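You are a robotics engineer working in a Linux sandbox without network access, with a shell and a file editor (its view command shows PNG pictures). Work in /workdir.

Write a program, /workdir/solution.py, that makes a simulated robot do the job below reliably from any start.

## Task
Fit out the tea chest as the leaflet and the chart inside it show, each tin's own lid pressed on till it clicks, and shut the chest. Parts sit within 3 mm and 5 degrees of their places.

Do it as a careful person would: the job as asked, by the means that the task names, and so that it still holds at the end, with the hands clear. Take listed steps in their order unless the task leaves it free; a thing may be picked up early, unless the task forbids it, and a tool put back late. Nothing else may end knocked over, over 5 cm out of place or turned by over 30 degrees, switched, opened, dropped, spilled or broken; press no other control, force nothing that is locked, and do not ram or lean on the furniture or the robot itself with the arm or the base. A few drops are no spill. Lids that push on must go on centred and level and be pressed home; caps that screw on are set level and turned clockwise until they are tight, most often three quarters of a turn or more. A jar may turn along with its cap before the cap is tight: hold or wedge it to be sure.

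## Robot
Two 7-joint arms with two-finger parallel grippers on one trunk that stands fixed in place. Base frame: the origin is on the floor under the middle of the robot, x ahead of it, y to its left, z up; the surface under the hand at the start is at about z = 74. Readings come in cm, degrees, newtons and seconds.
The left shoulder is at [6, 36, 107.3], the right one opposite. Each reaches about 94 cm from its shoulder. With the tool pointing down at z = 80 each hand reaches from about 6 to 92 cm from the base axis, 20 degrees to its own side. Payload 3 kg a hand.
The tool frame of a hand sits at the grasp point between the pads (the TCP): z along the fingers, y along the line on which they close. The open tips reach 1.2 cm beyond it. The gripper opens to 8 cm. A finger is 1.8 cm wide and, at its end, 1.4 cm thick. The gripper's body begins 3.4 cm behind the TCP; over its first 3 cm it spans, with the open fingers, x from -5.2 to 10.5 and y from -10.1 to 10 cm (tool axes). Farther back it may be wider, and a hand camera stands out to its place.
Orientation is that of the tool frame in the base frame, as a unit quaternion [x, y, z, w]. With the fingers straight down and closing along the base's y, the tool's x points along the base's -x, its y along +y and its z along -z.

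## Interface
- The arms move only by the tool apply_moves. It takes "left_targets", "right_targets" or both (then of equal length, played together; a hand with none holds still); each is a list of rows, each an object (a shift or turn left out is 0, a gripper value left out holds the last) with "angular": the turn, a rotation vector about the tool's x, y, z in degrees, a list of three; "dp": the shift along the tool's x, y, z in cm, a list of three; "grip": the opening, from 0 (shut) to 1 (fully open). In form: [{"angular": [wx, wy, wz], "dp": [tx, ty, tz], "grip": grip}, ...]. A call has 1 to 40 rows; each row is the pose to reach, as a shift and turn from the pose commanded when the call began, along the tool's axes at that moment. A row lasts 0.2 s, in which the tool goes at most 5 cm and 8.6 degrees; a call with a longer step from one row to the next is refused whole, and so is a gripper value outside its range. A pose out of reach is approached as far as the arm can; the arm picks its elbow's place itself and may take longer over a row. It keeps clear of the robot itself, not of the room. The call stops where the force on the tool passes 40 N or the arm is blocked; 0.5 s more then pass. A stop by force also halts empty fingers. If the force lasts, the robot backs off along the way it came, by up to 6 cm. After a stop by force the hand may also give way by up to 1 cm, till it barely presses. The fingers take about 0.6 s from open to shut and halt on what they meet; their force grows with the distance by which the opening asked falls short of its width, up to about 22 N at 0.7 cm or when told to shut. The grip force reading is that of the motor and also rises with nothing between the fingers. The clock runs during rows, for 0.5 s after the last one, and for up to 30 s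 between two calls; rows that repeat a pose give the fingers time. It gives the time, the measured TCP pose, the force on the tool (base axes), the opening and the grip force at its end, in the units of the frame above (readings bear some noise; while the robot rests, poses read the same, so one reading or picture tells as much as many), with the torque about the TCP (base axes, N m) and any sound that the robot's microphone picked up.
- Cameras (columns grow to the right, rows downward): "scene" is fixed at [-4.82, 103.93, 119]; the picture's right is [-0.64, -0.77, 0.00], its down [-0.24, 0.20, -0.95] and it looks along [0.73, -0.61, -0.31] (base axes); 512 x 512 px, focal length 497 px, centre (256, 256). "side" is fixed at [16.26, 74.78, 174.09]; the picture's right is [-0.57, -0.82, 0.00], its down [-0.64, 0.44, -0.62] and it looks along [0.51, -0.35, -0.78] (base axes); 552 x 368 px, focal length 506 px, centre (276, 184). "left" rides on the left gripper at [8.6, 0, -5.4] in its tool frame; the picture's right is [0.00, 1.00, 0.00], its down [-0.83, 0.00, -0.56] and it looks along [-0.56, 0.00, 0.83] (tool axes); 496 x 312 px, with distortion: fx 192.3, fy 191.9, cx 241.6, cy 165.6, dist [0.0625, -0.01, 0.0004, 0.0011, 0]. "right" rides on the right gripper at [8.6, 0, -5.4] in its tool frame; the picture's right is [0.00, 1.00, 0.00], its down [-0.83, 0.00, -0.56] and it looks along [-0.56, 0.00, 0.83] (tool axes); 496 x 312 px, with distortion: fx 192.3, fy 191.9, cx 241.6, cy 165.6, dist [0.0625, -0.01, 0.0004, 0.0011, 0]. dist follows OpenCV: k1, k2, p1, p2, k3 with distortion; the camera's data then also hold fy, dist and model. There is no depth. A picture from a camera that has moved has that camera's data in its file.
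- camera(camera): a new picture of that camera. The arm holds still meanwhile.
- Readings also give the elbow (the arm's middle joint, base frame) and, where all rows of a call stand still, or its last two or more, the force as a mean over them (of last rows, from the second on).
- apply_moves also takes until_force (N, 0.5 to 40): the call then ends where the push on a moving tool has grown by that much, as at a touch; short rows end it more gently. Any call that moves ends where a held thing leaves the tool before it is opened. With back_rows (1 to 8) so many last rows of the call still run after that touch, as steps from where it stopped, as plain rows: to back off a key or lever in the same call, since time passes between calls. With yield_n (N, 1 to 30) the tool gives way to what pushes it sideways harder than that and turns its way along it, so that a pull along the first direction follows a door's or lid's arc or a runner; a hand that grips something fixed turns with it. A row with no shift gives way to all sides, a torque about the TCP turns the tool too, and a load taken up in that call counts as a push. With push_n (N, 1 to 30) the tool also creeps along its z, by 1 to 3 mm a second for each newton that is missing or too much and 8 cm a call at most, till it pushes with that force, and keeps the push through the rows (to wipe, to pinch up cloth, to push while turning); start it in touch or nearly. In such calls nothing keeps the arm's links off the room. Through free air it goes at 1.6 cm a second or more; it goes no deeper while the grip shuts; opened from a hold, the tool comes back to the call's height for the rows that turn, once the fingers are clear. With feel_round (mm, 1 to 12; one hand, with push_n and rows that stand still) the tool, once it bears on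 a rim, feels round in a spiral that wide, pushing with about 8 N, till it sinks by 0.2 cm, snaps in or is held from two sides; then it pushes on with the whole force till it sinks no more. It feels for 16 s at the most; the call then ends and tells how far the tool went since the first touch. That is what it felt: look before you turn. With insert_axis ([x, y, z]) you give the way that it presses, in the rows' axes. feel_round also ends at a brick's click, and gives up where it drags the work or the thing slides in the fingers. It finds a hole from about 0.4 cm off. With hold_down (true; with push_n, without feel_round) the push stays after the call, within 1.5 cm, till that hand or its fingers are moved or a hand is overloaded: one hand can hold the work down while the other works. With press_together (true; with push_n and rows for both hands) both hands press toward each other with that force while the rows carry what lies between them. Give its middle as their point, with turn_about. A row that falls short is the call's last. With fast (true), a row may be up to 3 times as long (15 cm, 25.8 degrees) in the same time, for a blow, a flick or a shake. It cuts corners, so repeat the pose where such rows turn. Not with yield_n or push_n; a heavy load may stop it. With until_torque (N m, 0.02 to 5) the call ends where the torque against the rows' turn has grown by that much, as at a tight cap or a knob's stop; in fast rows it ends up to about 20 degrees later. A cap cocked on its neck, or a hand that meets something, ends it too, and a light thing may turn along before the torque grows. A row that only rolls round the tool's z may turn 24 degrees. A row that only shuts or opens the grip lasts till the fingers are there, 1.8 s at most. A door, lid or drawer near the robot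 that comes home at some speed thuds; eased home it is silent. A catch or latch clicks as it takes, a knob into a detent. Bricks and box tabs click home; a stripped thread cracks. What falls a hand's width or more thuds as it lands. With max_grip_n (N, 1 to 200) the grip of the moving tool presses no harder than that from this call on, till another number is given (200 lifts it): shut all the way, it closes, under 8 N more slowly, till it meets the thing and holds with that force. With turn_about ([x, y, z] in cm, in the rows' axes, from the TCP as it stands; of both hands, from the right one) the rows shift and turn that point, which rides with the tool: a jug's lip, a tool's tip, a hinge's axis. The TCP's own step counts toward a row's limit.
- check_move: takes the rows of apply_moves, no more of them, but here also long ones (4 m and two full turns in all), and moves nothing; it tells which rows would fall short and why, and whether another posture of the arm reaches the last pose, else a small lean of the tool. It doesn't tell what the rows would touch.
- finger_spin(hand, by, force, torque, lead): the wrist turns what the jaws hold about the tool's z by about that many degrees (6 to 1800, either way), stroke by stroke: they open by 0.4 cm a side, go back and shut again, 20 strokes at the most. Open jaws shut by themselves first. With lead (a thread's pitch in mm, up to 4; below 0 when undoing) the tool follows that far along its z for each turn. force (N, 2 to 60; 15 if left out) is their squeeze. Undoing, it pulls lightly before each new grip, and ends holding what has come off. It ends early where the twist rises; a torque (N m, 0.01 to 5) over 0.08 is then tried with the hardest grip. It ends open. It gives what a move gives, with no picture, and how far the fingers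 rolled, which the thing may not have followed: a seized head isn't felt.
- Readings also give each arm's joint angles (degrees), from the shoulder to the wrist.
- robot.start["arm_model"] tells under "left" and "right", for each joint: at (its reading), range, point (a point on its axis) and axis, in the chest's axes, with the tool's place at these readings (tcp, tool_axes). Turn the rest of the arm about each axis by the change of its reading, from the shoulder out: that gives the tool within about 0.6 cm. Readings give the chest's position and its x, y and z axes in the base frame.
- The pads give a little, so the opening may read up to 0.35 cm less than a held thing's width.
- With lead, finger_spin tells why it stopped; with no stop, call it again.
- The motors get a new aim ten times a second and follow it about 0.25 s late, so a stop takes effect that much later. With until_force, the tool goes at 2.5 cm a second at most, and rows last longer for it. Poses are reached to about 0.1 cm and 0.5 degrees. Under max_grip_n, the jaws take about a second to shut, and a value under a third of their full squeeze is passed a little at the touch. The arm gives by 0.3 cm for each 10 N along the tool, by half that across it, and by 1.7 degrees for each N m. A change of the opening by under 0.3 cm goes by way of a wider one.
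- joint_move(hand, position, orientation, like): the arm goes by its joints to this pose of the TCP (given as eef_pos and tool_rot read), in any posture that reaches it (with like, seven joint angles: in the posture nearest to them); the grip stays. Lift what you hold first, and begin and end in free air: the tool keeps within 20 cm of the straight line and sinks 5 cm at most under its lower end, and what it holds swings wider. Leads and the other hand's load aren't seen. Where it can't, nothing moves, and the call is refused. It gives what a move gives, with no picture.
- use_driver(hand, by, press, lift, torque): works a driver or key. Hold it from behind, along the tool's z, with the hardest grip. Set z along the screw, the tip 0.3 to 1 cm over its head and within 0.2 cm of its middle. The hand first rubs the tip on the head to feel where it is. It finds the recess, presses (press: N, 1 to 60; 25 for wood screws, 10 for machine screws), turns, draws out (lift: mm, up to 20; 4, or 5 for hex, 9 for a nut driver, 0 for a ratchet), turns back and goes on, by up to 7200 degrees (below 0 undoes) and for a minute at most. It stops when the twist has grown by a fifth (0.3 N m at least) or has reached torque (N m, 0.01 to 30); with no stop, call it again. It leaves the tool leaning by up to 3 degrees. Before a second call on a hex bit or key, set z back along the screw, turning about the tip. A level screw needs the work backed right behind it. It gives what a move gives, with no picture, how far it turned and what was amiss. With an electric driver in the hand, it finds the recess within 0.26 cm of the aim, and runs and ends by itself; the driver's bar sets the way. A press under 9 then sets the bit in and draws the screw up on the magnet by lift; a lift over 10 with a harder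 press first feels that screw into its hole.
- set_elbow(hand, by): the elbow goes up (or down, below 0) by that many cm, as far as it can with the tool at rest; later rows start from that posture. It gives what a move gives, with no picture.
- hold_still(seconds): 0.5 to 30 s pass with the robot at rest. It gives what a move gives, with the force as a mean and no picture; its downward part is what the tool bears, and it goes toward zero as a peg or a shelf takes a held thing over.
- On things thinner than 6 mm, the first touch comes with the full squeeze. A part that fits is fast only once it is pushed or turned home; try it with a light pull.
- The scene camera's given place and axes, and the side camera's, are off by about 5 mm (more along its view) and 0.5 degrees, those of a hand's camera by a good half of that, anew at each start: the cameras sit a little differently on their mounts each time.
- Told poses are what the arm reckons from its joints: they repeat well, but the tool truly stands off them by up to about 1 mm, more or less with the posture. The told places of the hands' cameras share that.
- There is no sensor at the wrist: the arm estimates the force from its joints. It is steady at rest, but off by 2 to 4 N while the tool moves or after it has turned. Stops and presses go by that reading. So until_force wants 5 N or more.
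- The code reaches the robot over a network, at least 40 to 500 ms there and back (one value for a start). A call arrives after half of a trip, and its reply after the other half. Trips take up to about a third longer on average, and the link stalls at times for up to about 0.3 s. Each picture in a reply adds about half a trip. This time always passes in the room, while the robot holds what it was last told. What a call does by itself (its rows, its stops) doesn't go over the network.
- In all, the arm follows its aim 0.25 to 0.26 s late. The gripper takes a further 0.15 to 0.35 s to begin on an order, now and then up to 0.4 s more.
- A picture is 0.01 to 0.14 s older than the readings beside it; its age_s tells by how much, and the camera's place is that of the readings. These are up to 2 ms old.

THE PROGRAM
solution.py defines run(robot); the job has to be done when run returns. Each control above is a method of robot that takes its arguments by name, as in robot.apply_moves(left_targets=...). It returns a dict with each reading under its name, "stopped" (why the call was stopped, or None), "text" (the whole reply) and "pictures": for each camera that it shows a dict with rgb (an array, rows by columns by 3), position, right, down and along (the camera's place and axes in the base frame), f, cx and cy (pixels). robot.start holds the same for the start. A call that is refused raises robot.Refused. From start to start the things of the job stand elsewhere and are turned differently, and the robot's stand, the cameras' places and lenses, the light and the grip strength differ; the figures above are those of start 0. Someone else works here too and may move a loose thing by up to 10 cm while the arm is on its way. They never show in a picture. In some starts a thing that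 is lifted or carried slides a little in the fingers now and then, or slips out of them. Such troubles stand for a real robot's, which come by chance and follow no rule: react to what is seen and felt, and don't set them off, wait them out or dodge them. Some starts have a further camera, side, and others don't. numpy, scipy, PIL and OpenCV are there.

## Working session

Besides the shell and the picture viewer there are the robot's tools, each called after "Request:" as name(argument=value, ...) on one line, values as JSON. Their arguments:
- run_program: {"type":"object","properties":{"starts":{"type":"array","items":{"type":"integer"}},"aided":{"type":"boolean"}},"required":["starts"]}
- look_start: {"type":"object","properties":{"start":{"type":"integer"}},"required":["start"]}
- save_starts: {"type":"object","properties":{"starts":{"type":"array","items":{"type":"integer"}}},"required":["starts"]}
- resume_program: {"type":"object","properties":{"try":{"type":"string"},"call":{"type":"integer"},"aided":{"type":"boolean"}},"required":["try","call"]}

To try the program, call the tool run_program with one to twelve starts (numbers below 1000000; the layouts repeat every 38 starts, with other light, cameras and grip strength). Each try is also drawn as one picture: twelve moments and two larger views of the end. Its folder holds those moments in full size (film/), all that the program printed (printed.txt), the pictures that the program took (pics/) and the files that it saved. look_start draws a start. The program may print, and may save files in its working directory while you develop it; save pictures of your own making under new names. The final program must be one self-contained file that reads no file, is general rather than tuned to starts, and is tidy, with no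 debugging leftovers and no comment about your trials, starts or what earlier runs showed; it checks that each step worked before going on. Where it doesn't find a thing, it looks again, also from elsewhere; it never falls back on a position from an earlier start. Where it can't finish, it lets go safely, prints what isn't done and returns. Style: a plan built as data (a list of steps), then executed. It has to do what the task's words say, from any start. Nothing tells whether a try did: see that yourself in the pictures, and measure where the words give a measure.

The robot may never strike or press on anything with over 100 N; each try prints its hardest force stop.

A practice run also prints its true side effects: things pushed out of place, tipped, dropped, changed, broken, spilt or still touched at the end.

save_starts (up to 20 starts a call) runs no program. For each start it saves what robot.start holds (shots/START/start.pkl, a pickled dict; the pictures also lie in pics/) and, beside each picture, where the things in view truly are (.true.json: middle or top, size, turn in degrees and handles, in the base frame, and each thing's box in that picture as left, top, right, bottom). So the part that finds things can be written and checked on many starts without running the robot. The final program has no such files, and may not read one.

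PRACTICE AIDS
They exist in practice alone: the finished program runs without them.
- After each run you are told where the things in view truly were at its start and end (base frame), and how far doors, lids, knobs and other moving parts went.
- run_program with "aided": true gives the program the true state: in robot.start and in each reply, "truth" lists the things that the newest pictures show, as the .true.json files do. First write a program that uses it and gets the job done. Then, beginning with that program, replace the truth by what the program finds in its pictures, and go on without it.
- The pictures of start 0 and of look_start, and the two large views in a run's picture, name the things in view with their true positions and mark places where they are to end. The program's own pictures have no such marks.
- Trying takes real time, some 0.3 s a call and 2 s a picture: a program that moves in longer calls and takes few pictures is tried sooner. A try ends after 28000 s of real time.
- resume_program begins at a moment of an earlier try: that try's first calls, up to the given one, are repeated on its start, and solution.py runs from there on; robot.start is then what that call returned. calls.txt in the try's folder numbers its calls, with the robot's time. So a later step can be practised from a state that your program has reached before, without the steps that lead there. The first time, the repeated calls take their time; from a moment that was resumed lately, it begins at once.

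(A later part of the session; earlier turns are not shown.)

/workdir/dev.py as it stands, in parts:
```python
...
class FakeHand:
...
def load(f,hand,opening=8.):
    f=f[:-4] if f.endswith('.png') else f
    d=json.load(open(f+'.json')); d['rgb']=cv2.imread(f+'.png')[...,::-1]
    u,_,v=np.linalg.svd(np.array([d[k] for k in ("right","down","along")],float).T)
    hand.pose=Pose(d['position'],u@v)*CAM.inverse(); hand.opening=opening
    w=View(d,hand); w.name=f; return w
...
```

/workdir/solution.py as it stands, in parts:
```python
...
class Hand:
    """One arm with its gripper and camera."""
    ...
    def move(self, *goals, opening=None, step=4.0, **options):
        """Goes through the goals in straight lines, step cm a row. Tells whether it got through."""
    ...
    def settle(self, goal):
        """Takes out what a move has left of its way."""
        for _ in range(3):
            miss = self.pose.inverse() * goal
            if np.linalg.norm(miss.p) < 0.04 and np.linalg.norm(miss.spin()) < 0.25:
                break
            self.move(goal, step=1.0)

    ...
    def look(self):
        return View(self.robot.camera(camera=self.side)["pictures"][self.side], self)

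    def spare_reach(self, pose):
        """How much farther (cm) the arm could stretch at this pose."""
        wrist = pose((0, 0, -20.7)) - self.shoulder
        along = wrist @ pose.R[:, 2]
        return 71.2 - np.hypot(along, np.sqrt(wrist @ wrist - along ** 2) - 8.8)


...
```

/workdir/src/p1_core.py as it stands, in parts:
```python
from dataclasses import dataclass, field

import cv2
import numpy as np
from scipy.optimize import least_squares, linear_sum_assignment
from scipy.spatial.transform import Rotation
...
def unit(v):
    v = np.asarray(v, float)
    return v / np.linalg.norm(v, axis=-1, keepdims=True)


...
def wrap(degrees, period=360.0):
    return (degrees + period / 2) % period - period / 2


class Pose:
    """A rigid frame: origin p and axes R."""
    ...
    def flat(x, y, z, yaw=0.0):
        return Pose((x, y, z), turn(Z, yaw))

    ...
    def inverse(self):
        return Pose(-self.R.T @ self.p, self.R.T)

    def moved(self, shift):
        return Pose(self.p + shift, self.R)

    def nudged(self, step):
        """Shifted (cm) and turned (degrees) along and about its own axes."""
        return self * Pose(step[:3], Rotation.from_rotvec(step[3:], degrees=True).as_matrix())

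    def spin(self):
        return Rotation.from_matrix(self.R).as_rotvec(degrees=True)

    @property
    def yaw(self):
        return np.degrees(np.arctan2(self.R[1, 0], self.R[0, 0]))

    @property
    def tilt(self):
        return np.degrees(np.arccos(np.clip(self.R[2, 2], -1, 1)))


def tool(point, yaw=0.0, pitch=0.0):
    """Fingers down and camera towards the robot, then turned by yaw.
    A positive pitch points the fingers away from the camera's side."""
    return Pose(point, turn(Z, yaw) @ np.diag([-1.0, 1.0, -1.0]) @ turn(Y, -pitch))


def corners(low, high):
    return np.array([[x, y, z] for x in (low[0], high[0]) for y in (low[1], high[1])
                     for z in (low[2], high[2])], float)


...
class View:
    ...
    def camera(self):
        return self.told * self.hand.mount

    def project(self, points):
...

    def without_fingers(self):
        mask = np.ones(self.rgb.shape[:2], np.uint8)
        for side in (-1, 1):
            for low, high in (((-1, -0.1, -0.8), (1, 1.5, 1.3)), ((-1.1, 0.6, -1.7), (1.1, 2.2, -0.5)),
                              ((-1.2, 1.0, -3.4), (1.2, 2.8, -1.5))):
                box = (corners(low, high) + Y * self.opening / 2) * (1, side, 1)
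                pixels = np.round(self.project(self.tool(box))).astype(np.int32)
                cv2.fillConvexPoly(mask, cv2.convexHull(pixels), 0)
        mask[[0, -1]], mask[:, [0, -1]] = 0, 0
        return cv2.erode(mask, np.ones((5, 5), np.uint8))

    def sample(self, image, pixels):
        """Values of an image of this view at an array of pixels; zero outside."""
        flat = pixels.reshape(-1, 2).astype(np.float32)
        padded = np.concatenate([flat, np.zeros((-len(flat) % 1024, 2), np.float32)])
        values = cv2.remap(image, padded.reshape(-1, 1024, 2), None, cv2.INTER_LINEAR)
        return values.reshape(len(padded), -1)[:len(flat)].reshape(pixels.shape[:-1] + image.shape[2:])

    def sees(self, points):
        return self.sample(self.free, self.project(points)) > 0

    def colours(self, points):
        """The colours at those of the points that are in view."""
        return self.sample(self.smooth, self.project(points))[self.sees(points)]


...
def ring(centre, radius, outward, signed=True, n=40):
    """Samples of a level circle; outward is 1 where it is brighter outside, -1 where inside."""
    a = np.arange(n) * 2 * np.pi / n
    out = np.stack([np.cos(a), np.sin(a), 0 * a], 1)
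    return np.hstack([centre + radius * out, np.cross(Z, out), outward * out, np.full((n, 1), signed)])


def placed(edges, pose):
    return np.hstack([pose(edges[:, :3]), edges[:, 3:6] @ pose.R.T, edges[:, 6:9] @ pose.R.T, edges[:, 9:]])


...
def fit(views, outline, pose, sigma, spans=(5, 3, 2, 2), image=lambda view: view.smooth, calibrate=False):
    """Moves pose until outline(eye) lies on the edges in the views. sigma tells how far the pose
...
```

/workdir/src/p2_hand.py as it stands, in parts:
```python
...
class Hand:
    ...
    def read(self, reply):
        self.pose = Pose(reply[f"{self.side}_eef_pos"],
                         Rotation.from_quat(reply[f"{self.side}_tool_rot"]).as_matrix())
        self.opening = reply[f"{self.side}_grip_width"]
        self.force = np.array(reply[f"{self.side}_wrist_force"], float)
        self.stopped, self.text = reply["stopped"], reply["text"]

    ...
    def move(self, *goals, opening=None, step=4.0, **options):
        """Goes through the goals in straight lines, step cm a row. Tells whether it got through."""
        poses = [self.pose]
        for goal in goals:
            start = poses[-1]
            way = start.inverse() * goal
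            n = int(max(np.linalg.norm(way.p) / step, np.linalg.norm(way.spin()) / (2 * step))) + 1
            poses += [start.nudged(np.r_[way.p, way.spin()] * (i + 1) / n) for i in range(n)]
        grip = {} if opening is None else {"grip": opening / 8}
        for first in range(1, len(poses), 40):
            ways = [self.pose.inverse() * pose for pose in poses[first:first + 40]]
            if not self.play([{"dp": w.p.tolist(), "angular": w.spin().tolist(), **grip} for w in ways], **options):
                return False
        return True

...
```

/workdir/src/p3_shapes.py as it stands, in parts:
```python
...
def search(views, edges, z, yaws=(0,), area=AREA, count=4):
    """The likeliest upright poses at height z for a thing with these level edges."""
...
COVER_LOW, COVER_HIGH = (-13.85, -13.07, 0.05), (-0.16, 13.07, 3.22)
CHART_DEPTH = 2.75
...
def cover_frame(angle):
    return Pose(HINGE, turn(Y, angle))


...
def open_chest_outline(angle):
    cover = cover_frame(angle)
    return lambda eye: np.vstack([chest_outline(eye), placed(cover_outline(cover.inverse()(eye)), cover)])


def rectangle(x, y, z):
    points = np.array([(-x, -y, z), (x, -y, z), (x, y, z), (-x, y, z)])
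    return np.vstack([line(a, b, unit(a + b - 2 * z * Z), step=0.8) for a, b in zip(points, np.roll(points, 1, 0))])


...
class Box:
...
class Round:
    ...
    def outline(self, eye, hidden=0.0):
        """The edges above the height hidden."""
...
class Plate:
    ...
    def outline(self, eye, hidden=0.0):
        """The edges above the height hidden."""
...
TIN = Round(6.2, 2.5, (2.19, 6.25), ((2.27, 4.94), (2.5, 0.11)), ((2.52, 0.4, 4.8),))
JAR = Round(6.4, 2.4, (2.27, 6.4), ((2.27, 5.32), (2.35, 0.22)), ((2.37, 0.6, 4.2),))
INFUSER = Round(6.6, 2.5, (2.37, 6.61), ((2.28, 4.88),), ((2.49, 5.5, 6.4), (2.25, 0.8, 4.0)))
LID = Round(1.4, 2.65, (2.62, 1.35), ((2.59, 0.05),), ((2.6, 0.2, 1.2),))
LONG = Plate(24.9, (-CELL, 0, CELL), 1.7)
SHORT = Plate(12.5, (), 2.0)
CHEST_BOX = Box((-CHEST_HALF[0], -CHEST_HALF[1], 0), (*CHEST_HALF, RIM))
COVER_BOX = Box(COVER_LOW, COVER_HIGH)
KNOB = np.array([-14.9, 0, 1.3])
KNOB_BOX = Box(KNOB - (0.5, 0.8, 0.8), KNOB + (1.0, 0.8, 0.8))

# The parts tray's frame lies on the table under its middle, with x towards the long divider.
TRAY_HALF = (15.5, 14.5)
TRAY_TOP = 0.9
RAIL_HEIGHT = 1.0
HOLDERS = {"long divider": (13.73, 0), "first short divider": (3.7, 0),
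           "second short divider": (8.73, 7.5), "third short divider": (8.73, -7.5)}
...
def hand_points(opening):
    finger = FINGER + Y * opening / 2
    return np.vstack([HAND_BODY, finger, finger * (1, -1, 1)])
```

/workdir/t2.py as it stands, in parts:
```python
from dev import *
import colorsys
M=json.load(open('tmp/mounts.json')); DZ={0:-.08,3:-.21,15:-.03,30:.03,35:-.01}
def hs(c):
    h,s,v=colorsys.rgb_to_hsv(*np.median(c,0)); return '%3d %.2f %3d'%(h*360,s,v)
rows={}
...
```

View /workdir/tmp/a.png

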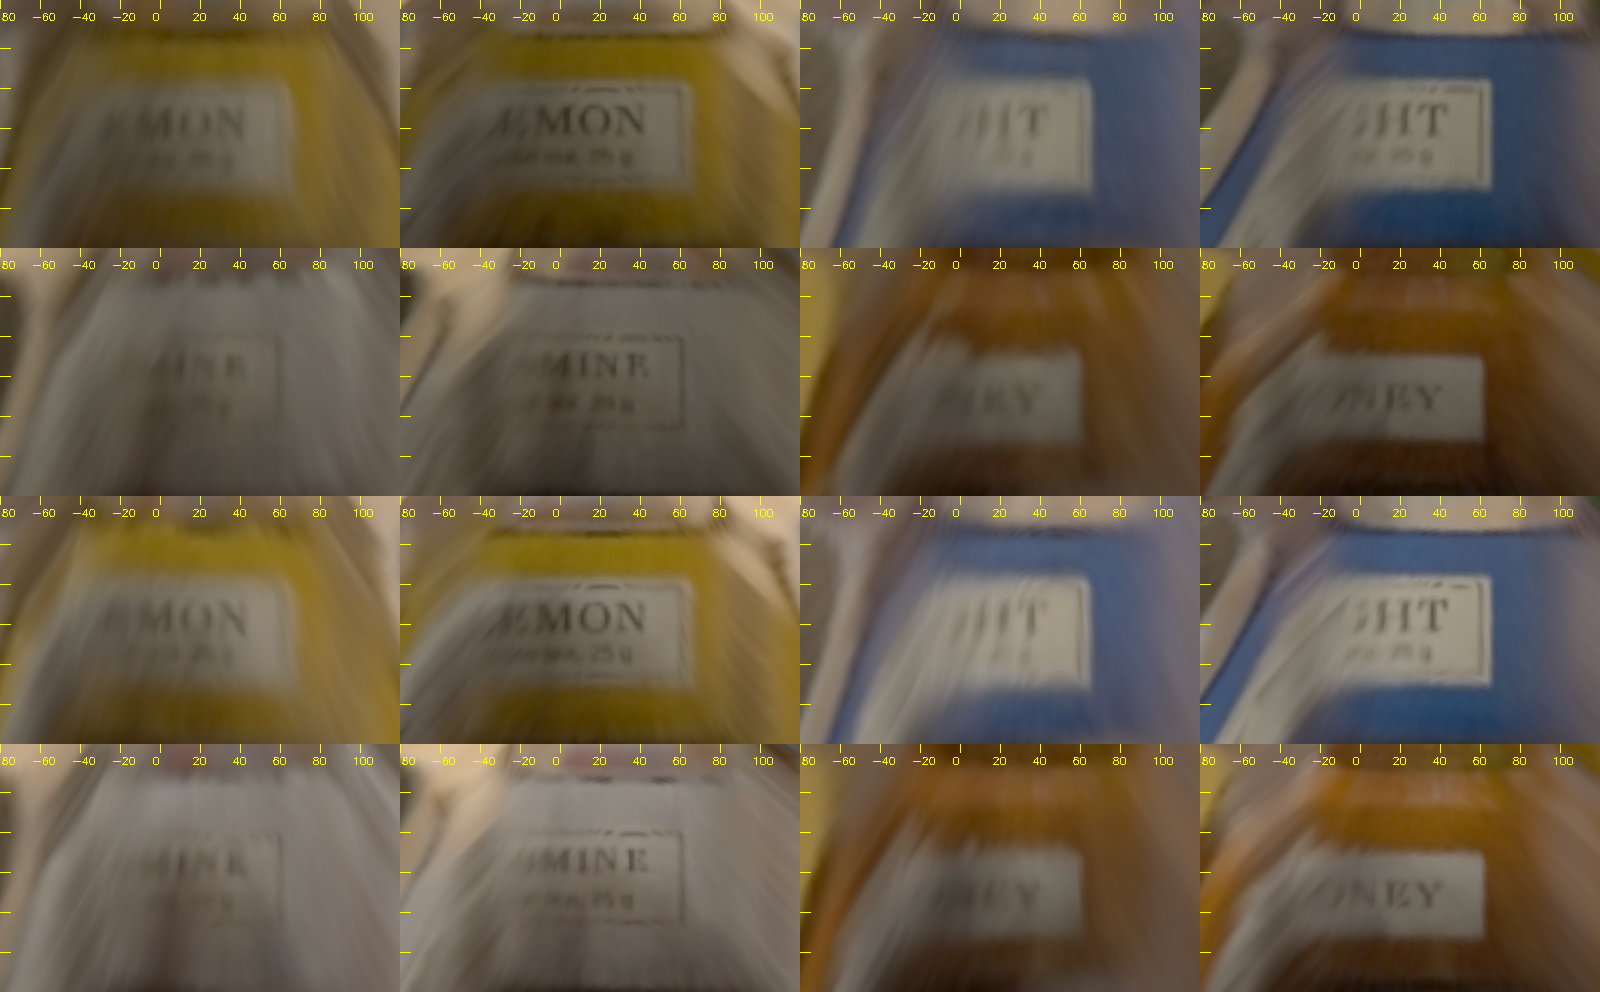

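```bash
cd /workdir; python - <<'E'
s=open('src/p3_shapes.py').read()
s=s.replace("""COVER_BOX = Box(COVER_LOW, COVER_HIGH)
KNOB = np.array([-14.9, 0, 1.3])
KNOB_BOX = Box(KNOB - (0.5, 0.8, 0.8), KNOB + (1.0, 0.8, 0.8))
""","""KNOB = np.array([-14.9, 0, 1.3])
COVER_BOXES = [Box((-14.2, -13.4, CHART_DEPTH), (0, 13.4, 3.8)), Box((-14.2, -13.4, 0), (-13.25, 13.4, 3.8)),
               Box((-14.2, 12.5, 0), (0, 13.4, 3.8)), Box((-14.2, -13.4, 0), (0, -12.5, 3.8)),
               Box(KNOB - (0.5, 0.8, 0.8), KNOB + (1.0, 0.8, 0.8))]
""")
s+='''

def tray_outline(eye):
    return rectangle(*TRAY_HALF, TRAY_TOP)


def stocked_tray_outline(eye):
    edges = [tray_outline(eye)]
    for name, place in HOLDERS.items():
        frame = Pose((*place, TRAY_TOP))
        plate = LONG if name.startswith("long") else SHORT
        edges.append(placed(plate.outline(frame.inverse()(eye), RAIL_HEIGHT + 0.2), frame))
    return np.vstack(edges)
'''
open('src/p3_shapes.py','w').write(s)
s=open('src/p1_core.py').read()
s=s.replace("from dataclasses import dataclass, field\n","import colorsys\nimport copy\nfrom dataclasses import dataclass\n").replace("least_squares, ","")
s=s.replace('''    def without_fingers(self):
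        mask = np.ones(self.rgb.shape[:2], np.uint8)
''','''    def blot(self, mask, points):
        cv2.fillConvexPoly(mask, cv2.convexHull(np.round(self.project(points)).astype(np.int32)), 0)

    def without(self, points):
        """The same view with the body round these points left out."""
        view = copy.copy(self)
        view.free = np.ones_like(self.free)
        self.blot(view.free, points)
        view.free = cv2.erode(view.free, np.ones((7, 7), np.uint8)) * self.free
        return view

    def without_fingers(self):
        mask = np.ones(self.rgb.shape[:2], np.uint8)
''').replace('''                box = (corners(low, high) + Y * self.opening / 2) * (1, side, 1)
                pixels = np.round(self.project(self.tool(box))).astype(np.int32)
                cv2.fillConvexPoly(mask, cv2.convexHull(pixels), 0)
''','''                self.blot(mask, self.tool((corners(low, high) + Y * self.opening / 2) * (1, side, 1)))
''')
s=s.replace('''def corners(low''','''def between(start, end, step):
    """Poses along the straight way, at most step cm and twice as many degrees apart."""
    way = start.inverse() * end
    n = int(max(np.linalg.norm(way.p) / step, np.linalg.norm(way.spin()) / (2 * step))) + 1
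    return [start.nudged(np.r_[way.p, way.spin()] * (i + 1) / n) for i in range(n)]


def corners(low''')
s=s.replace('''    @property
    def tilt(self):''','''    @property
    def heading(self):
        """The yaw of a tool pose, as tool() takes it."""
        return np.degrees(np.arctan2(-self.R[0, 1], self.R[1, 1]))

    @property
    def tilt(self):''')
open('src/p1_core.py','w').write(s)
s=open('src/p2_hand.py').read()
s=s.replace('''            start = poses[-1]
            way = start.inverse() * goal
            n = int(max(np.linalg.norm(way.p) / step, np.linalg.norm(way.spin()) / (2 * step))) + 1
            poses += [start.nudged(np.r_[way.p, way.spin()] * (i + 1) / n) for i in range(n)]
''','''            poses += between(poses[-1], goal, step)
''')
open('src/p2_hand.py','w').write(s)
E
cat > src/p4_things.py <<'E'
# ------------------------------------------------------- telling things apart

TEAS = {"green": (55, 105, 50), "red": (140, 38, 29), "yellow": (160, 122, 32),
        "blue": (40, 70, 108), "white": (165, 155, 137), "purple": (103, 55, 110)}
TEA_LEAVES, HONEY, GOLD, STEEL, HOLLOW = (58, 46, 32), (130, 72, 17), (130, 93, 28), (75, 68, 58), (40, 37, 32)


@dataclass(eq=False)
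class Thing:
    name: str
    shape: object
    side: tuple = None      # its colours
    top: tuple = None
    label: float = 0.0      # the angle from the middle of its label to either end
    pose: Pose = None       # where it was seen last
    fitted: bool = False


def parts_list():
    things = [Thing(name, LONG if name.startswith("long") else SHORT) for name in HOLDERS]
    things += [Thing(f"{tea} tin", TIN, colour, TEA_LEAVES, 61.5 if tea == "white" else 66.0)
               for tea, colour in TEAS.items()]
    things += [Thing("honey jar", JAR, HONEY, GOLD, 61.5), Thing("infuser", INFUSER, STEEL, HOLLOW)]
    things += [Thing(f"{tea} lid", LID, colour, colour) for tea, colour in TEAS.items()]
    return {thing.name: thing for thing in things}


def tint(rgb):
    hue, saturation, value = colorsys.rgb_to_hsv(*np.add(rgb, 0.5))
    return np.array([saturation * np.cos(2 * np.pi * hue), saturation * np.sin(2 * np.pi * hue), 0.12 * np.log(value)])


def unlike(colours, paint):
    """How far the colours seen are from a paint."""
    return np.linalg.norm(tint(np.median(colours, 0)) - tint(paint)) if len(colours) > 3 else 0.3


def mismatch(views, pose, thing):
    """How far the colours of a turned thing at this pose are from those of the given thing."""
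    shape = thing.shape
    top = pose(np.vstack([ring(Z * shape.height, r, 1, n=12)[:, :3] for r in (0.7, 1.5)]))
    wall = placed(np.vstack([ring(Z * z, shape.radius, 1) for z in ((0.7,) if shape is LID else (4.45, 4.7))]), pose)
    sides = [view.colours(wall[np.sum(unit(view.camera.p - wall[:, :3]) * wall[:, 6:9], 1) > 0.4, :3])
             for view in views]
    tops = np.vstack([view.colours(top) for view in views])
    if shape is LID:
        return unlike(tops, thing.top)
    return 0.6 * unlike(np.vstack(sides), thing.side) + 0.4 * unlike(tops, thing.top)


def label_yaw(view, thing):
    """The yaw of a thing whose label faces along its -x, or None where no end of the label shows."""
    pose, plain = thing.pose, thing.name == "white tin"
    way = view.camera.p - pose.p
    angles = np.degrees(np.arctan2(way[1], way[0])) + np.arange(-56, 56.1, 0.5)
    heights = np.arange(1.7, 3.4 if thing.shape is JAR else 3.9, 0.08)
    around = thing.shape.radius * np.stack([np.cos(np.radians(angles)), np.sin(np.radians(angles)), 0 * angles], 1)

    def band(heights):
        return np.log(view.sample(view.smooth, view.project(pose.p + around + heights[:, None, None] * Z)).min(2) + 8)

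    paper = band(heights)
    before, here, after = paper[:, :-16], paper[:, 8:-8], paper[:, 16:]
    marks = np.minimum(before, after) - here if plain else np.abs(after - before) / 4
    score = cv2.GaussianBlur(np.percentile(marks, 35, axis=0)[None], (0, 0), 1.5)[0]
    end = int(score.argmax())
    if score[end] < 0.025 or not 4 < end < len(score) - 5:
        return None
    rough = np.abs(np.diff(band(np.arange(1.0, 4.7, 0.15)), 2, axis=0)).mean(0)
    side = 1 if rough[max(end - 40, 0):end].mean() > rough[end + 16:end + 56].mean() else -1
    return wrap(angles[end + 8] - side * thing.label - 180)
E
cat > t5.py <<'E'
from dev import *
M=json.load(open('tmp/mounts.json')); DZ={0:-.08,3:-.21,15:-.03,30:.03,35:-.01}
G=['yellow tea tin','blue tea tin','white tea tin','tea infuser','small honey jar']; N=['yellow tin','blue tin','white tin','infuser','honey jar']
P=parts_list(); items=[t for t in P.values() if t.shape in (TIN,JAR,INFUSER)]
for s in DZ:
    h=FakeHand(M[str(s)]); fs=sorted(glob.glob(f'runs/007_start{s}/pics/*_left.png'))[1:]
    T={t['name']:t for t in json.load(open(f'shots/{s}/pics/000_scene.true.json'))['things']}; o=[]
    for k,n in enumerate(G):
        th=P[N[k]]; V=[load(f,h) for f in fs[9+2*k:11+2*k]]
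        th.pose=fit(V,th.shape.outline,Pose.flat(*T[n]['centre'][:2],74.9+DZ[s],0),(.5,.5,.1,0,0,0)).pose
        y=[label_yaw(v,th) for v in V] if th.label else []
        m=[sorted((round(float(mismatch([v],th.pose,t)),2),t.name[:2]) for t in items)[:2] for v in V]
        o.append('%s %s %s'%(N[k][:3],[None if a is None else round(float(wrap(a-T[n]['yaw']-90)),1) for a in y],' '.join('%s%.2f'%(b,a) for mm in m for a,b in mm)))
    print(s,' | '.join(o))
E
python t5.py
```

```text
0 yel [0.7, 1.7] ye0.17 ho0.23 ye0.18 ho0.25 | blu [1.2, 0.6] bl0.18 pu0.37 bl0.12 pu0.41 | whi [None, -1.8] bl0.24 gr0.24 wh0.13 in0.16 | inf [] in0.19 bl0.28 in0.08 wh0.19 | hon [0.9, 0.3] ho0.09 ye0.34 ho0.11 ye0.36
3 yel [1.4, 1.3] ye0.15 ho0.26 ye0.18 ho0.27 | blu [1.7, 1.4] bl0.17 pu0.33 bl0.11 pu0.39 | whi [-2.8, -0.4] wh0.12 in0.15 in0.16 wh0.16 | inf [] in0.06 wh0.21 in0.07 wh0.19 | hon [-0.6, 0.5] ho0.08 ye0.32 ho0.10 ye0.33
15 yel [0.2, 2.8] ye0.15 ho0.28 ye0.15 ho0.29 | blu [2.2, 0.9] bl0.10 pu0.39 bl0.07 pu0.44 | whi [-1.6, -0.9] wh0.09 in0.16 wh0.08 in0.16 | inf [] in0.08 wh0.20 in0.11 wh0.22 | hon [-0.6, -0.4] ho0.09 bl0.33 ho0.10 ye0.33
30 yel [1.7, 2.0] ye0.10 ho0.26 ye0.16 ho0.27 | blu [0.6, 1.5] bl0.12 pu0.35 bl0.06 pu0.41 | whi [-1.9, -0.7] bl0.22 gr0.22 wh0.08 in0.15 | inf [] in0.06 wh0.19 in0.09 wh0.18 | hon [0.2, -0.2] ho0.07 bl0.33 ho0.08 ye0.32Traceback (most recent call last):
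  File "/workdir/t5.py", line 12, in <module>
    m=[sorted((round(float(mismatch([v],th.pose,t)),2),t.name[:2]) for t in items)[:2] for v in V]
       ~~~~~~^^^^^^^^^^^^^^^^^^^^^^^^^^^^^^^^^^^^^^^^^^^^^^^^^^^^^^^^^^^^^^^^^^^^^
  File "/workdir/t5.py", line 12, in <genexpr>
    m=[sorted((round(float(mismatch([v],th.pose,t)),2),t.name[:2]) for t in items)[:2] for v in V]
                           ~~~~~~~~^^^^^^^^^^^^^^^
  File "<string>", line 592, in mismatch
  File "<string>", line 152, in colours
  File "<string>", line 144, in sample
cv2.error: OpenCV(4.12.0) /io/opencv/modules/imgproc/src/imgwarp.cpp:1703: error: (-215:Assertion failed) !_map1.empty() in function 'remap'
```

```bash
cd /workdir; python - <<'E'
s=open('src/p1_core.py').read()
s=s.replace("np.zeros((-len(flat) % 1024, 2), np.float32)","np.zeros((1024 - len(flat) % 1024, 2), np.float32)")
open('src/p1_core.py','w').write(s)
s=open('src/p4_things.py').read()
s=s.replace("""TIN, colour, TEA_LEAVES, 61.5 if tea == "white" else 66.0)""","""TIN, np.multiply(colour, 0.7), TEA_LEAVES, 60.3 if tea == "white" else 67.3)""")
open('src/p4_things.py','w').write(s)
E
cat > src/p5_cell.py <<'E'
# ------------------------------------------------- the table and what is on it

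class Unfinished(Exception):
    """A step can't be done."""


TABLE_GUESS = 74.0
SURVEY = [tool((62, y, 103), 0, -8) for y in (58, 40, 22, 4)]
LOW_SURVEY = [tool((56, y, 94), 0, 8) for y in (-2, 26, 50, 64)]
CHEST_LOOKS = [tool((-6, -4, 20), 45, 0), tool((-8, 0, 19), 0, -10), tool((-8, 0, 11), 0, 25),
               tool((-5, 5, 16), -45, 5), tool((-5, 3, 14), -90, 0)]
PARKED = tool((40, -18, 105))
CARRY = 8.6     # height over the table of the lowest point of a travelling hand and its load


class Bench:
    """What is known of the table, and how the left hand gets about on it."""

    def __init__(self, robot):
        self.left, self.right = Hand(robot, "left"), Hand(robot, "right")
        self.things = parts_list()
        self.chest = self.tray = self.tray_home = None
        self.angle, self.chart = COVER_OPEN, {}
        self.load = self.in_hand = None

    @property
    def table(self):
        return self.chest.p[2]

    @property
    def cover(self):
        return self.chest * cover_frame(self.angle)

    def held(self):
        return self.left.pose * self.in_hand

    def room(self, poses, opening, but=(), loaded=False):
        """The least gap between the left hand at these poses and anything known."""
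        points = hand_points(opening)
        if loaded:
            points = np.vstack([points, self.in_hand(self.load.shape.points())])
        points = np.vstack([pose(points) for pose in poses])
        solids = [(self.cover, box) for box in COVER_BOXES]
        solids += [] if CHEST_BOX in but else [(self.chest, CHEST_BOX)]
        solids += [(thing.pose, thing.shape) for thing in self.things.values()
                   if thing.pose is not None and thing is not self.load and thing not in but]
        return min(shape.gap(frame.inverse()(points)).min() for frame, shape in solids)

    def travel(self, goal, opening=None):
        """Up, across by the lowest way that is clear of the cover, and down to the goal."""
        hand, loaded = self.left, self.load is not None
        lowest = self.held()(self.load.shape.points())[:, 2].min() if loaded else hand.pose.p[2] - 1.5
        level = self.table + CARRY + hand.pose.p[2] - lowest

        def raised(pose, z):
            return pose.moved(Z * max(z - pose.p[2], 0))

        def forward(pose, x):
            return pose.moved(self.chest.R[:, 0] * min(x - self.chest.inverse()(pose.p)[0], 0))

        def room(poses):
            return self.room(poses, max(hand.opening, opening or 0), loaded=loaded)

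        start, end = raised(hand.pose, level), raised(goal, level)
        routes = [[start, end], *([start, forward(start, x), forward(end, x), end] for x in (-4, -9)),
                  [start, raised(start, level + 14), raised(end, level + 14), end]]
        need, rooms = min(1.5, room([start, end]) - 0.1), []
        for route in routes:
            rooms.append(room([pose for a, b in zip(route, route[1:]) for pose in between(a, b, 2.5)]))
            if rooms[-1] >= need:
                break
        route = [hand.pose, *routes[int(np.argmax(rooms))], goal]
        route = [b for a, b in zip(route, route[1:]) if len(between(a, b, 0.05)) > 1]
        if not hand.move(*route, opening=opening) and not loaded:
            raise Unfinished(f"the left hand was stopped on its way: {hand.stopped}")

    def look_from(self, poses, opening=None):
        """A picture from the first of the poses that is clear and in reach."""
        def fitness(pose):
            return min(self.room([pose, pose.moved(Z * 4)], 8), self.left.spare_reach(pose) + 1.5, 1.5)
        self.travel(max(poses, key=fitness), opening)
        return self.left.look()

    def sweep(self, poses):
        return [self.look_from([pose], 8) for pose in poses]

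    # ---- the chest

    def find_chest(self):
        self.right.move(PARKED, opening=8)
        views = []
        for poses in (SURVEY, [pose.moved((-8, -9, 5)) for pose in SURVEY]):
            for pose in poses:
                self.left.move(pose, opening=8)
                views.append(self.left.look())
            template = np.vstack([rectangle(*CHEST_HALF, RIM), rectangle(*LINER_HALF, LINER)])
            guesses = search(views, template, TABLE_GUESS, np.arange(-90, 90, 3))
            outline = open_chest_outline(self.angle)
            best = max((fit(views, outline, pose, (1, 1, 0.5, 0, 0, 3), (7, 5, 3, 2)) for pose in guesses),
                       key=lambda found: found.support)
            if best.support > 0.5:
                self.chest = fit(views, outline, best.pose, (1, 1, 0.3, 0, 0, 3), (4, 3), calibrate=True).pose
                return views
        raise Unfinished("the chest is not to be seen")

    def calibrate(self, views):
        """Fits the chest and the left camera's mount to views from all round."""
        views = views + self.sweep([self.chest * pose for pose in CHEST_LOOKS])
        outline = open_chest_outline(self.angle)
        self.chest = fit(views, outline, self.chest, (1, 1, 0.3, 0, 0, 3), (8, 6, 4, 3), calibrate=True).pose
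        self.travel(self.chest * tool((-1, 0, FLOOR + 2.2)), opening=0.5)
        if not self.left.move(self.left.pose.moved(Z * -2), step=0.15, until_force=5):
            self.chest = self.chest.moved(Z * (self.left.pose.p[2] - 1.2 - FLOOR - self.table))
        found = fit(views, outline, self.chest, (1, 1, 0, 0, 0, 3), (3, 2, 1.5), calibrate=True)
        self.chest = found.pose
        if found.support < 0.65:
            raise Unfinished("the views of the chest don't agree")
        return views

    def read_chart(self, views):
        items = [thing for thing in self.things.values() if thing.shape in (TIN, JAR, INFUSER)]
        views = [view for view in views if abs(self.chest.inverse()(view.camera.p)[1]) < 16]
        costs = [[unlike(np.vstack([view.colours(self.cover(ring(centre, 0.7, 1, n=12)[:, :3])) for view in views]),
                         thing.side) for thing in items] for centre in CHART_DISCS.values()]
        cells, chosen = linear_sum_assignment(np.square(costs))
        self.chart = {cell: items[k] for cell, k in zip(CHART_DISCS, chosen)}

    def check_chest(self, view):
        """Follows the chest by one picture of the left hand."""
        found = fit([view], open_chest_outline(self.angle), self.chest, (0.5, 0.5, 0, 0, 0, 1.5), (5, 3, 2, 1.5))
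        self.chest = found.pose
        return found

    # ---- the loose things

    def stand(self, views, thing, guess):
        """Fits a turned thing upright on the table or on a tray."""
        loose = fit(views, thing.shape.outline, guess, (0.6, 0.6, 0.4, 0, 0, 0), (5, 3, 2))
        z = self.table + (TRAY_TOP if loose.pose.p[2] > self.table + TRAY_TOP / 2 else 0)
        return fit(views, thing.shape.outline, Pose((*loose.pose.p[:2], z), guess.R), (0.4, 0.4, 0, 0, 0, 0), (3, 2, 1.5))

    def recognise(self, views, things, area=AREA, count=20):
        """Shares out what the views show among these turned things. Gives the pose of each that is found."""
        model = LID if things[0].shape is LID else TIN
        guesses = search(views, model.template(), self.table + TRAY_TOP, area=area, count=count)
        options = []
        for guess in guesses:
            near = sorted(views, key=lambda view: np.linalg.norm(view.camera.p - guess.p))[:3]
            if CHEST_BOX.gap(self.chest.inverse()(guess.p + Z)) < 0 or not any(v.sees(guess.p + Z) for v in near):
                continue
            fits = {thing.shape: thing for thing in things}
            fits = {shape: self.stand(near, thing, guess) for shape, thing in fits.items()}
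            best = max(fits.values(), key=lambda found: found.support)
            if best.support > 0.42 and best.count > 25:
                costs = [mismatch(near, fits[thing.shape].pose, thing) + 0.3 * (1 - fits[thing.shape].support)
                         for thing in things]
                options.append((best.support, best.pose.p, [fits[thing.shape].pose for thing in things], costs))
        options.sort(key=lambda option: -option[0])
        options = [option for i, option in enumerate(options)
                   if all(np.linalg.norm(option[1] - other[1]) > 4 for other in options[:i])]
        costs = np.array([option[3] for option in options]).reshape(-1, len(things))
        return {things[k]: options[i][2][k] for i, k in zip(*linear_sum_assignment(np.minimum(costs, 0.45)))
                if costs[i, k] < 0.45}

    def peers(self, thing):
        """The loose turned things that could be taken for this one, itself included."""
        return [other for other in self.things.values() if isinstance(other.shape, Round) and not other.fitted
                and (other.shape is LID) == (thing.shape is LID)]

    def take_stock(self, views):
        for lids in (False, True):
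            things = [thing for thing in self.things.values() if isinstance(thing.shape, Round)
                      and not thing.fitted and (thing.shape is LID) == lids]
            found = self.recognise(views, things) if things else {}
            for thing in things:
                thing.pose = found.get(thing)

    def find_tray(self, views):
        guesses = search(views, tray_outline(None), self.table, np.arange(-45, 45, 3))
        best = max((fit(views, stocked_tray_outline, pose, (1, 1, 0, 0, 0, 3), (6, 4, 3, 2)) for pose in guesses),
                   key=lambda found: found.support)
        if best.support < 0.4:
            raise Unfinished("the tray with the dividers is not to be seen")
        self.tray = self.tray_home = best.pose
        for name, place in HOLDERS.items():
            self.things[name].pose = self.tray * Pose((*place, TRAY_TOP))

    def follow_tray(self, pose):
        """Takes the tray, and all that stands on it, to be at this pose now."""
        for thing in self.things.values():
            if thing.pose is not None and np.all(np.abs(self.tray.inverse()(thing.pose.p)[:2]) < TRAY_HALF):
                thing.pose = pose * self.tray.inverse() * thing.pose
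        self.tray = pose
E
cat > src/p6_job.py <<'E'
# ------------------------------------------------------------------ the steps

PLATE_PITCH = 15
GUARD = 7       # the push (N) at which a careful move ends


def cell_place(row, column):
    return Pose(((0.5 - row) * CELL, (1.5 - column) * CELL, FLOOR))


def plate_grip(plate):
    return tool((0, plate.offset, plate.height - 0.5), -90, PLATE_PITCH)


class Job(Bench):

    def look_round(self):
        views = self.find_chest()
        self.read_chart(self.calibrate(views))
        views += self.sweep(LOW_SURVEY)
        self.find_tray(views)
        self.take_stock(views)

    # ---- the tray

    def slide_tray(self, goal):
        """The right hand takes the tray by the rails of its nearest holder."""
        grip = Pose((*HOLDERS["first short divider"], 0)) * tool((0, -2.6, TRAY_TOP + 1.6), 90, 8)
        self.travel(self.chest * tool((-10, 4, 18), -40, 10), opening=8)
        start, end = self.tray * grip, goal * grip
        self.right.move(start.moved(Z * 16), start.moved(Z * 4), opening=3.3)
        self.right.settle(start.moved(Z * 3.2))
        if self.right.move(start, step=0.5, until_force=GUARD):
            self.right.grip(0)
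            self.right.move(self.right.pose.moved(Z * 0.03), end, step=0.8)
            self.right.settle(end)
            self.right.grip(3.3)
            self.follow_tray(Pose.flat(*(self.right.pose * grip.inverse()).p[:2], self.table, goal.yaw))
        self.right.move(self.right.pose.moved(Z * 4), self.right.pose.moved(Z * 16), PARKED)
        views = [self.look_from([self.tray * tool((-5, y, 20), yaw, 0)], 8) for y, yaw in ((6, -25),)]
        found = fit(views, tray_outline, self.tray, (1, 1, 0, 0, 0, 3), (10, 6, 3, 2))
        self.follow_tray(found.pose)

    def draw_tray(self):
        plates = [thing for thing in self.things.values() if isinstance(thing.shape, Plate)]
        for distance in range(15):
            shift = -distance * self.tray.R[:, 0]
            if all(self.left.spare_reach((plate.pose * plate_grip(plate.shape)).moved(shift)) > 1 for plate in plates):
                break
        self.slide_tray(self.tray.moved(shift))

    def return_tray(self):
        self.slide_tray(self.tray_home)

    # ---- picking up

    def pick(self, thing, grip, width):
        """Goes down from over the grip, shuts and lifts."""
        hand = self.left
        hand.settle(grip.moved(Z * 2.2))
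        if not hand.move(grip, step=0.5, until_force=GUARD):
            hand.move(grip.moved(Z * 4))
            return False
        hand.settle(grip)
        hand.grip(0)
        if abs(hand.opening - width) > 0.5:
            hand.grip(width + 2)
            hand.move(grip.moved(Z * 4))
            return False
        held = hand.pose.inverse() * thing.pose
        middle = held(Z * thing.shape.height)
        self.load, self.in_hand = thing, held.moved(-Y * middle[1])
        hand.move(hand.pose.moved(Z * 2), step=0.7)
        return True

    def let_go(self, opening):
        thing, self.load = self.load, None
        thing.pose = self.held()
        self.left.grip(opening)

    def chest_view(self):
        """A picture with the load in it, and the chest followed by that."""
        view = self.left.look()
        self.check_chest(view.without(self.held()(self.load.shape.points())))
        return view

    # ---- the dividers

    def take_divider(self, thing):
        plate = thing.shape

        def outline(eye):
            return plate.outline(eye, RAIL_HEIGHT + 0.2)

        views = [self.look_from([thing.pose * tool((-4, 4, 12), -40, 10)], 8)]
        thing.pose = fit(views, outline, thing.pose, (0.2, 0.6, 0, 0, 0, 1), (6, 4, 2, 1.5)).pose
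        views.append(self.look_from([(thing.pose * plate_grip(plate)).moved(Z * 4)], 2.8))
        thing.pose = fit(views, outline, thing.pose, (0.2, 0.3, 0, 0, 0, 1), (4, 2, 1.5)).pose
        return self.pick(thing, thing.pose * plate_grip(plate), 2 * plate.radius)

    def fit_divider(self, name, place, watch):
        thing, hand = self.things[name], self.left
        plate = thing.shape
        if not self.take_divider(thing):
            raise Unfinished("no grip")

        def at(height):
            return self.chest * place.moved(Z * height) * self.in_hand.inverse()

        self.travel(at(RIM - FLOOR + 1.0).moved(self.chest.R[:, 0] * -1.5))
        self.right.move((self.chest * watch).moved(Z * 10), self.chest * watch, opening=8)
        views = [self.chest_view(), self.right.look()]
        fit([views[1].without(self.held()(plate.points()))], open_chest_outline(self.angle), self.chest,
            (0,) * 6, (10, 6, 4, 2, 1.5), calibrate=True)
        found = fit(views, plate.outline, self.held(), (0.1, 0.4, 0.4, 3, 1, 1), (6, 4, 2, 1.5))
        self.in_hand = hand.pose.inverse() * found.pose
        hand.move(at(RIM - FLOOR + 0.6), step=1)
        hand.settle(at(RIM - FLOOR + 0.25))
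        self.right.look()
        hand.move(at(0.3), step=0.25, until_force=GUARD)
        self.right.look()
        if (self.chest * place).inverse()(self.held().p)[2] > 1:
            raise Unfinished("jammed")
        hand.move(at(-0.8), step=0.2, until_force=15)
        self.let_go(2.2)
        thing.fitted = True
        hand.move(hand.pose.moved(Z * 2.5), hand.pose.moved(Z * 5 - self.chest.R[:, 0] * 2), step=1.5)
        hand.look()
        self.right.look()
        self.right.move(self.right.pose.moved(Z * 10), PARKED)
E
cat > src/p9_plan.py <<'E'
PLAN = [
    ("find the chest and the parts, and read the chart", Job.look_round, ()),
    ("draw the tray of dividers within reach", Job.draw_tray, ()),
    ("fit the long divider", Job.fit_divider, ("long divider", Pose(Z * FLOOR), tool((-15, -6, 11), 15, 28))),
    *((f"fit the {name}", Job.fit_divider, (name, Pose.flat(0, y, FLOOR, 90), tool((-7, y - 17, 11), 65, 28)))
      for name, y in (("second short divider", CELL), ("third short divider", 0), ("first short divider", -CELL))),
    ("push the tray back", Job.return_tray, ()),
]


def run(robot):
    job = Job(robot)
    for done, (task, step, arguments) in enumerate(PLAN):
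        try:
            step(job, *arguments)
        except Unfinished as trouble:
            print(f"Stopped: {trouble}.")
            print("Not done:", "; ".join(task for task, _, _ in PLAN[done:]))
            return
    print("The tea chest is fitted out and shut.")
E
cat > trace.py <<'E'
# ---- development tracing (not part of the final program)
import time as _time, traceback as _tb, pickle as _pickle, sys as _sys
_log = open("log.txt", "w"); _n = [0]; _job = []
def _say(*a): print(*a, file=_log, flush=True)
def _r(v, n=2): return np.round(np.asarray(v, float), n).tolist()
def _who(): return "<".join(f.name for f in _tb.extract_stack()[::-1][2:] if f.name not in ("play", "move", "run", "_run", "<module>", "<genexpr>", "<listcomp>", "<dictcomp>", "_w"))[:44]
_play, _look, _fit, _init, _run0 = Hand.play, Hand.look, fit, Job.__init__, run
_known = ("left_", "right_", "chest ", "time_s", "left joints", "right joints")
def _p(self, rows, **o):
    _n[0] += 1; ok = _play(self, rows, **o); j = _job[0]
    extra = [l for l in self.text.split("\n") if l and not l.startswith(_known)]
    el = [l for l in self.text.split("\n") if l.startswith(self.side + "_elbow")]
    loc = _r(j.chest.inverse()(self.pose.p)) if j.chest is not None else ""
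    _say(f"{_n[0]:3d} {self.side[0]} {_who()} n{len(rows)} {o or ''} p{_r(self.pose.p,1)} c{loc} h{self.pose.heading:.0f} F{_r(self.force,1)} w{self.opening}",
         el[0][11:] if self.side == "right" and el else "", self.stopped or "", extra or "")
    return ok
def _l(self):
    _n[0] += 1; v = _look(self); v.number = _n[0]; _say(f"{_n[0]:3d} {self.side[0]} look {_who()}"); return v
_fits = []
def fit(views, outline, pose, sigma, *a, **k):
    f = _fit(views, outline, pose, sigma, *a, **k); w = _who()
    if "recognise" not in w or len(views) == 1:
        d = pose.inverse() * f.pose
        _say(f"      fit#{len(_fits)} {w} {[v.number for v in views]} d{_r(d.p)} r{_r(d.spin(),1)} -> {_r(f.pose.p)} {f.pose.yaw:.1f} s{f.support:.2f} n{f.count}",
             f"mount {_r(views[0].hand.mount.p)} {_r(views[0].hand.mount.spin())}" if k.get("calibrate") else "")
        _fits.append([(v.number, v.hand.side, v.opening, _r([*v.hand.mount.p, *v.hand.mount.spin()], 4),
                       placed(outline(f.pose.inverse()(v.camera.p)), f.pose).astype("float32")) for v in views])
    return f
def _i(self, robot): _init(self, robot); _job.append(self)
Hand.play, Hand.look, Job.__init__ = _p, _l, _i
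def _state(j):
    P = lambda p: None if p is None else (p.p, p.R)
    return dict(chest=P(j.chest), tray=P(j.tray), tray_home=P(j.tray_home), angle=j.angle, lm=P(j.left.mount), rm=P(j.right.mount),
                chart={k: v.name for k, v in j.chart.items()}, things={k: (P(t.pose), t.fitted) for k, t in j.things.items()}, call=_n[0])
def _restore(j, s):
    P = lambda p: None if p is None else Pose(p[0], np.array(p[1]))
    j.chest, j.tray, j.tray_home, j.angle, j.left.mount, j.right.mount = P(s["chest"]), P(s["tray"]), P(s["tray_home"]), s["angle"], P(s["lm"]), P(s["rm"])
    j.chart = {k: j.things[v] for k, v in s["chart"].items()}; _n[0] = s["call"]
    for k, (p, f) in s["things"].items(): j.things[k].pose, j.things[k].fitted = P(p), f
_states = {}
def _wrap(i, task, step):
    def _w(job, *a):
        if _RESUME and i < _RESUME[0]: return
        if _RESUME and i == _RESUME[0] and not _states: _restore(job, _pickle.loads(_RESUME[1]))
        if _STOP is not None and i >= _STOP: return
        _states[i] = _state(job); _pickle.dump(_states, open("states.pkl", "wb"))
        _say(f"=== step {i} after call {_n[0]}: {task}"); t = _time.process_time()
        try: return step(job, *a)
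        finally:
            _say(f"    cpu {_time.process_time()-t:.1f}"); _pickle.dump(_fits, open("fits.pkl", "wb"))
            if i == 0: _say({k: v.name for k, v in job.chart.items()}, {k: None if t.pose is None else _r(t.pose.p, 1) for k, t in job.things.items()})
            _states[i + 1] = _state(job); _pickle.dump(_states, open("states.pkl", "wb"))
    return _w
PLAN = [(t, _wrap(i, t, s), a) for i, (t, s, a) in enumerate(PLAN)]
E
cat > mk.py <<'E'
# mk.py [final] [resume=TRY:STEP] [stop=STEP] [tail=FILE]
import glob,sys,pickle
o=dict(a.split('=') if '=' in a else (a,1) for a in sys.argv[1:])
s='\n\n'.join(open(f).read() for f in sorted(glob.glob('/workdir/src/p*.py')))
if 'final' not in o:
    r=None
    if 'resume' in o:
        t,i=o['resume'].split(':'); st=pickle.load(open(glob.glob(f'/workdir/runs/{t}/**/states.pkl',recursive=True)[0],'rb'))[int(i)]
        r=(int(i),pickle.dumps(st)); print('resume at call',st['call'])
    if 'tail' in o: s+='\n\n'+open(o['tail']).read()
    s+=f"\n\n_RESUME={r!r}\n_STOP={o.get('stop')}\n"+open('/workdir/trace.py').read()
open('/workdir/solution.py','w').write(s); compile(s,'s','exec')
E
mv trace.py tracing.py; sed -i 's#/workdir/trace.py#/workdir/tracing.py#' mk.py; python mk.py
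```

```text
(no output)
```

Request:
run_program(starts=[0])

```text
start 0: the program ran to its end; ended at 161 s after 97 calls; force stops 0; side effects: chest short0 is still touched; picture: runs/008_start0/film.png
truly, at the start (base frame, cm): tea chest middle [74.0, 27.5, 76.7], turned -77.0 degrees; long divider middle [87.5, -3.9, 76.9], turned -92.0 degrees; short divider middle [82.8, 3.8, 76.9], turned -92.0 degrees; short divider middle [82.3, -11.2, 76.9], turned -92.0 degrees; short divider middle [77.5, -3.6, 76.9], turned -92.0 degrees; green tea tin middle [73.1, 49.5, 78.0], turned -102.0 degrees; red tea tin middle [63.6, 66.4, 78.0], turned -88.0 degrees; yellow tea tin middle [81.9, 58.3, 78.0], turned -74.0 degrees; blue tea tin middle [64.1, 49.2, 78.0], turned -102.0 degrees; white tea tin middle [72.6, 66.6, 78.0], turned -88.0 degrees; purple tea tin middle [63.9, 57.8, 78.0], turned -74.0 degrees; tea infuser middle [81.6, 66.9, 78.2], turned -178.0 degrees; small honey jar middle [72.9, 58.0, 78.1], turned -88.0 degrees; green tin lid middle [70.8, -3.3, 75.6], turned 178.0 degrees; red tin lid middle [61.9, -12.2, 75.6], turned 178.0 degrees; yellow tin lid middle [62.6, 6.2, 75.6], turned 178.0 degrees
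truly, at the end (base frame, cm): tea chest middle [74.0, 27.5, 76.7], turned -77.0 degrees; long divider middle [74.1, 27.5, 77.0], turned -77.0 degrees; short divider middle [72.6, 33.5, 78.8], turned 13.0 degrees; short divider middle [71.1, -10.8, 76.9], turned -92.0 degrees; short divider middle [66.4, -3.1, 76.9], turned -92.0 degrees; green tea tin middle [73.1, 49.5, 78.0], turned -102.0 degrees; red tea tin middle [63.6, 66.4, 78.0], turned -88.0 degrees; yellow tea tin middle [81.9, 58.3, 78.0], turned -74.0 degrees; blue tea tin middle [64.1, 49.2, 78.0], turned -102.0 degrees; white tea tin middle [72.6, 66.6, 78.0], turned -88.0 degrees; purple tea tin middle [63.9, 57.8, 78.0], turned -74.0 degrees; tea infuser middle [81.6, 66.9, 78.2], turned -178.0 degrees; small honey jar middle [72.9, 58.0, 78.1], turned -88.0 degrees; green tin lid middle [59.6, -2.9, 75.6], turned 178.0 degrees; red tin lid middle [50.7, -11.7, 75.6], turned 178.0 degrees; yellow tin lid middle [51.4, 6.7, 75.6], turned 178.0 degrees
Stopped: jammed.
Not done: fit the second short divider; fit the third short divider; fit the first short divider; push the tray back
```

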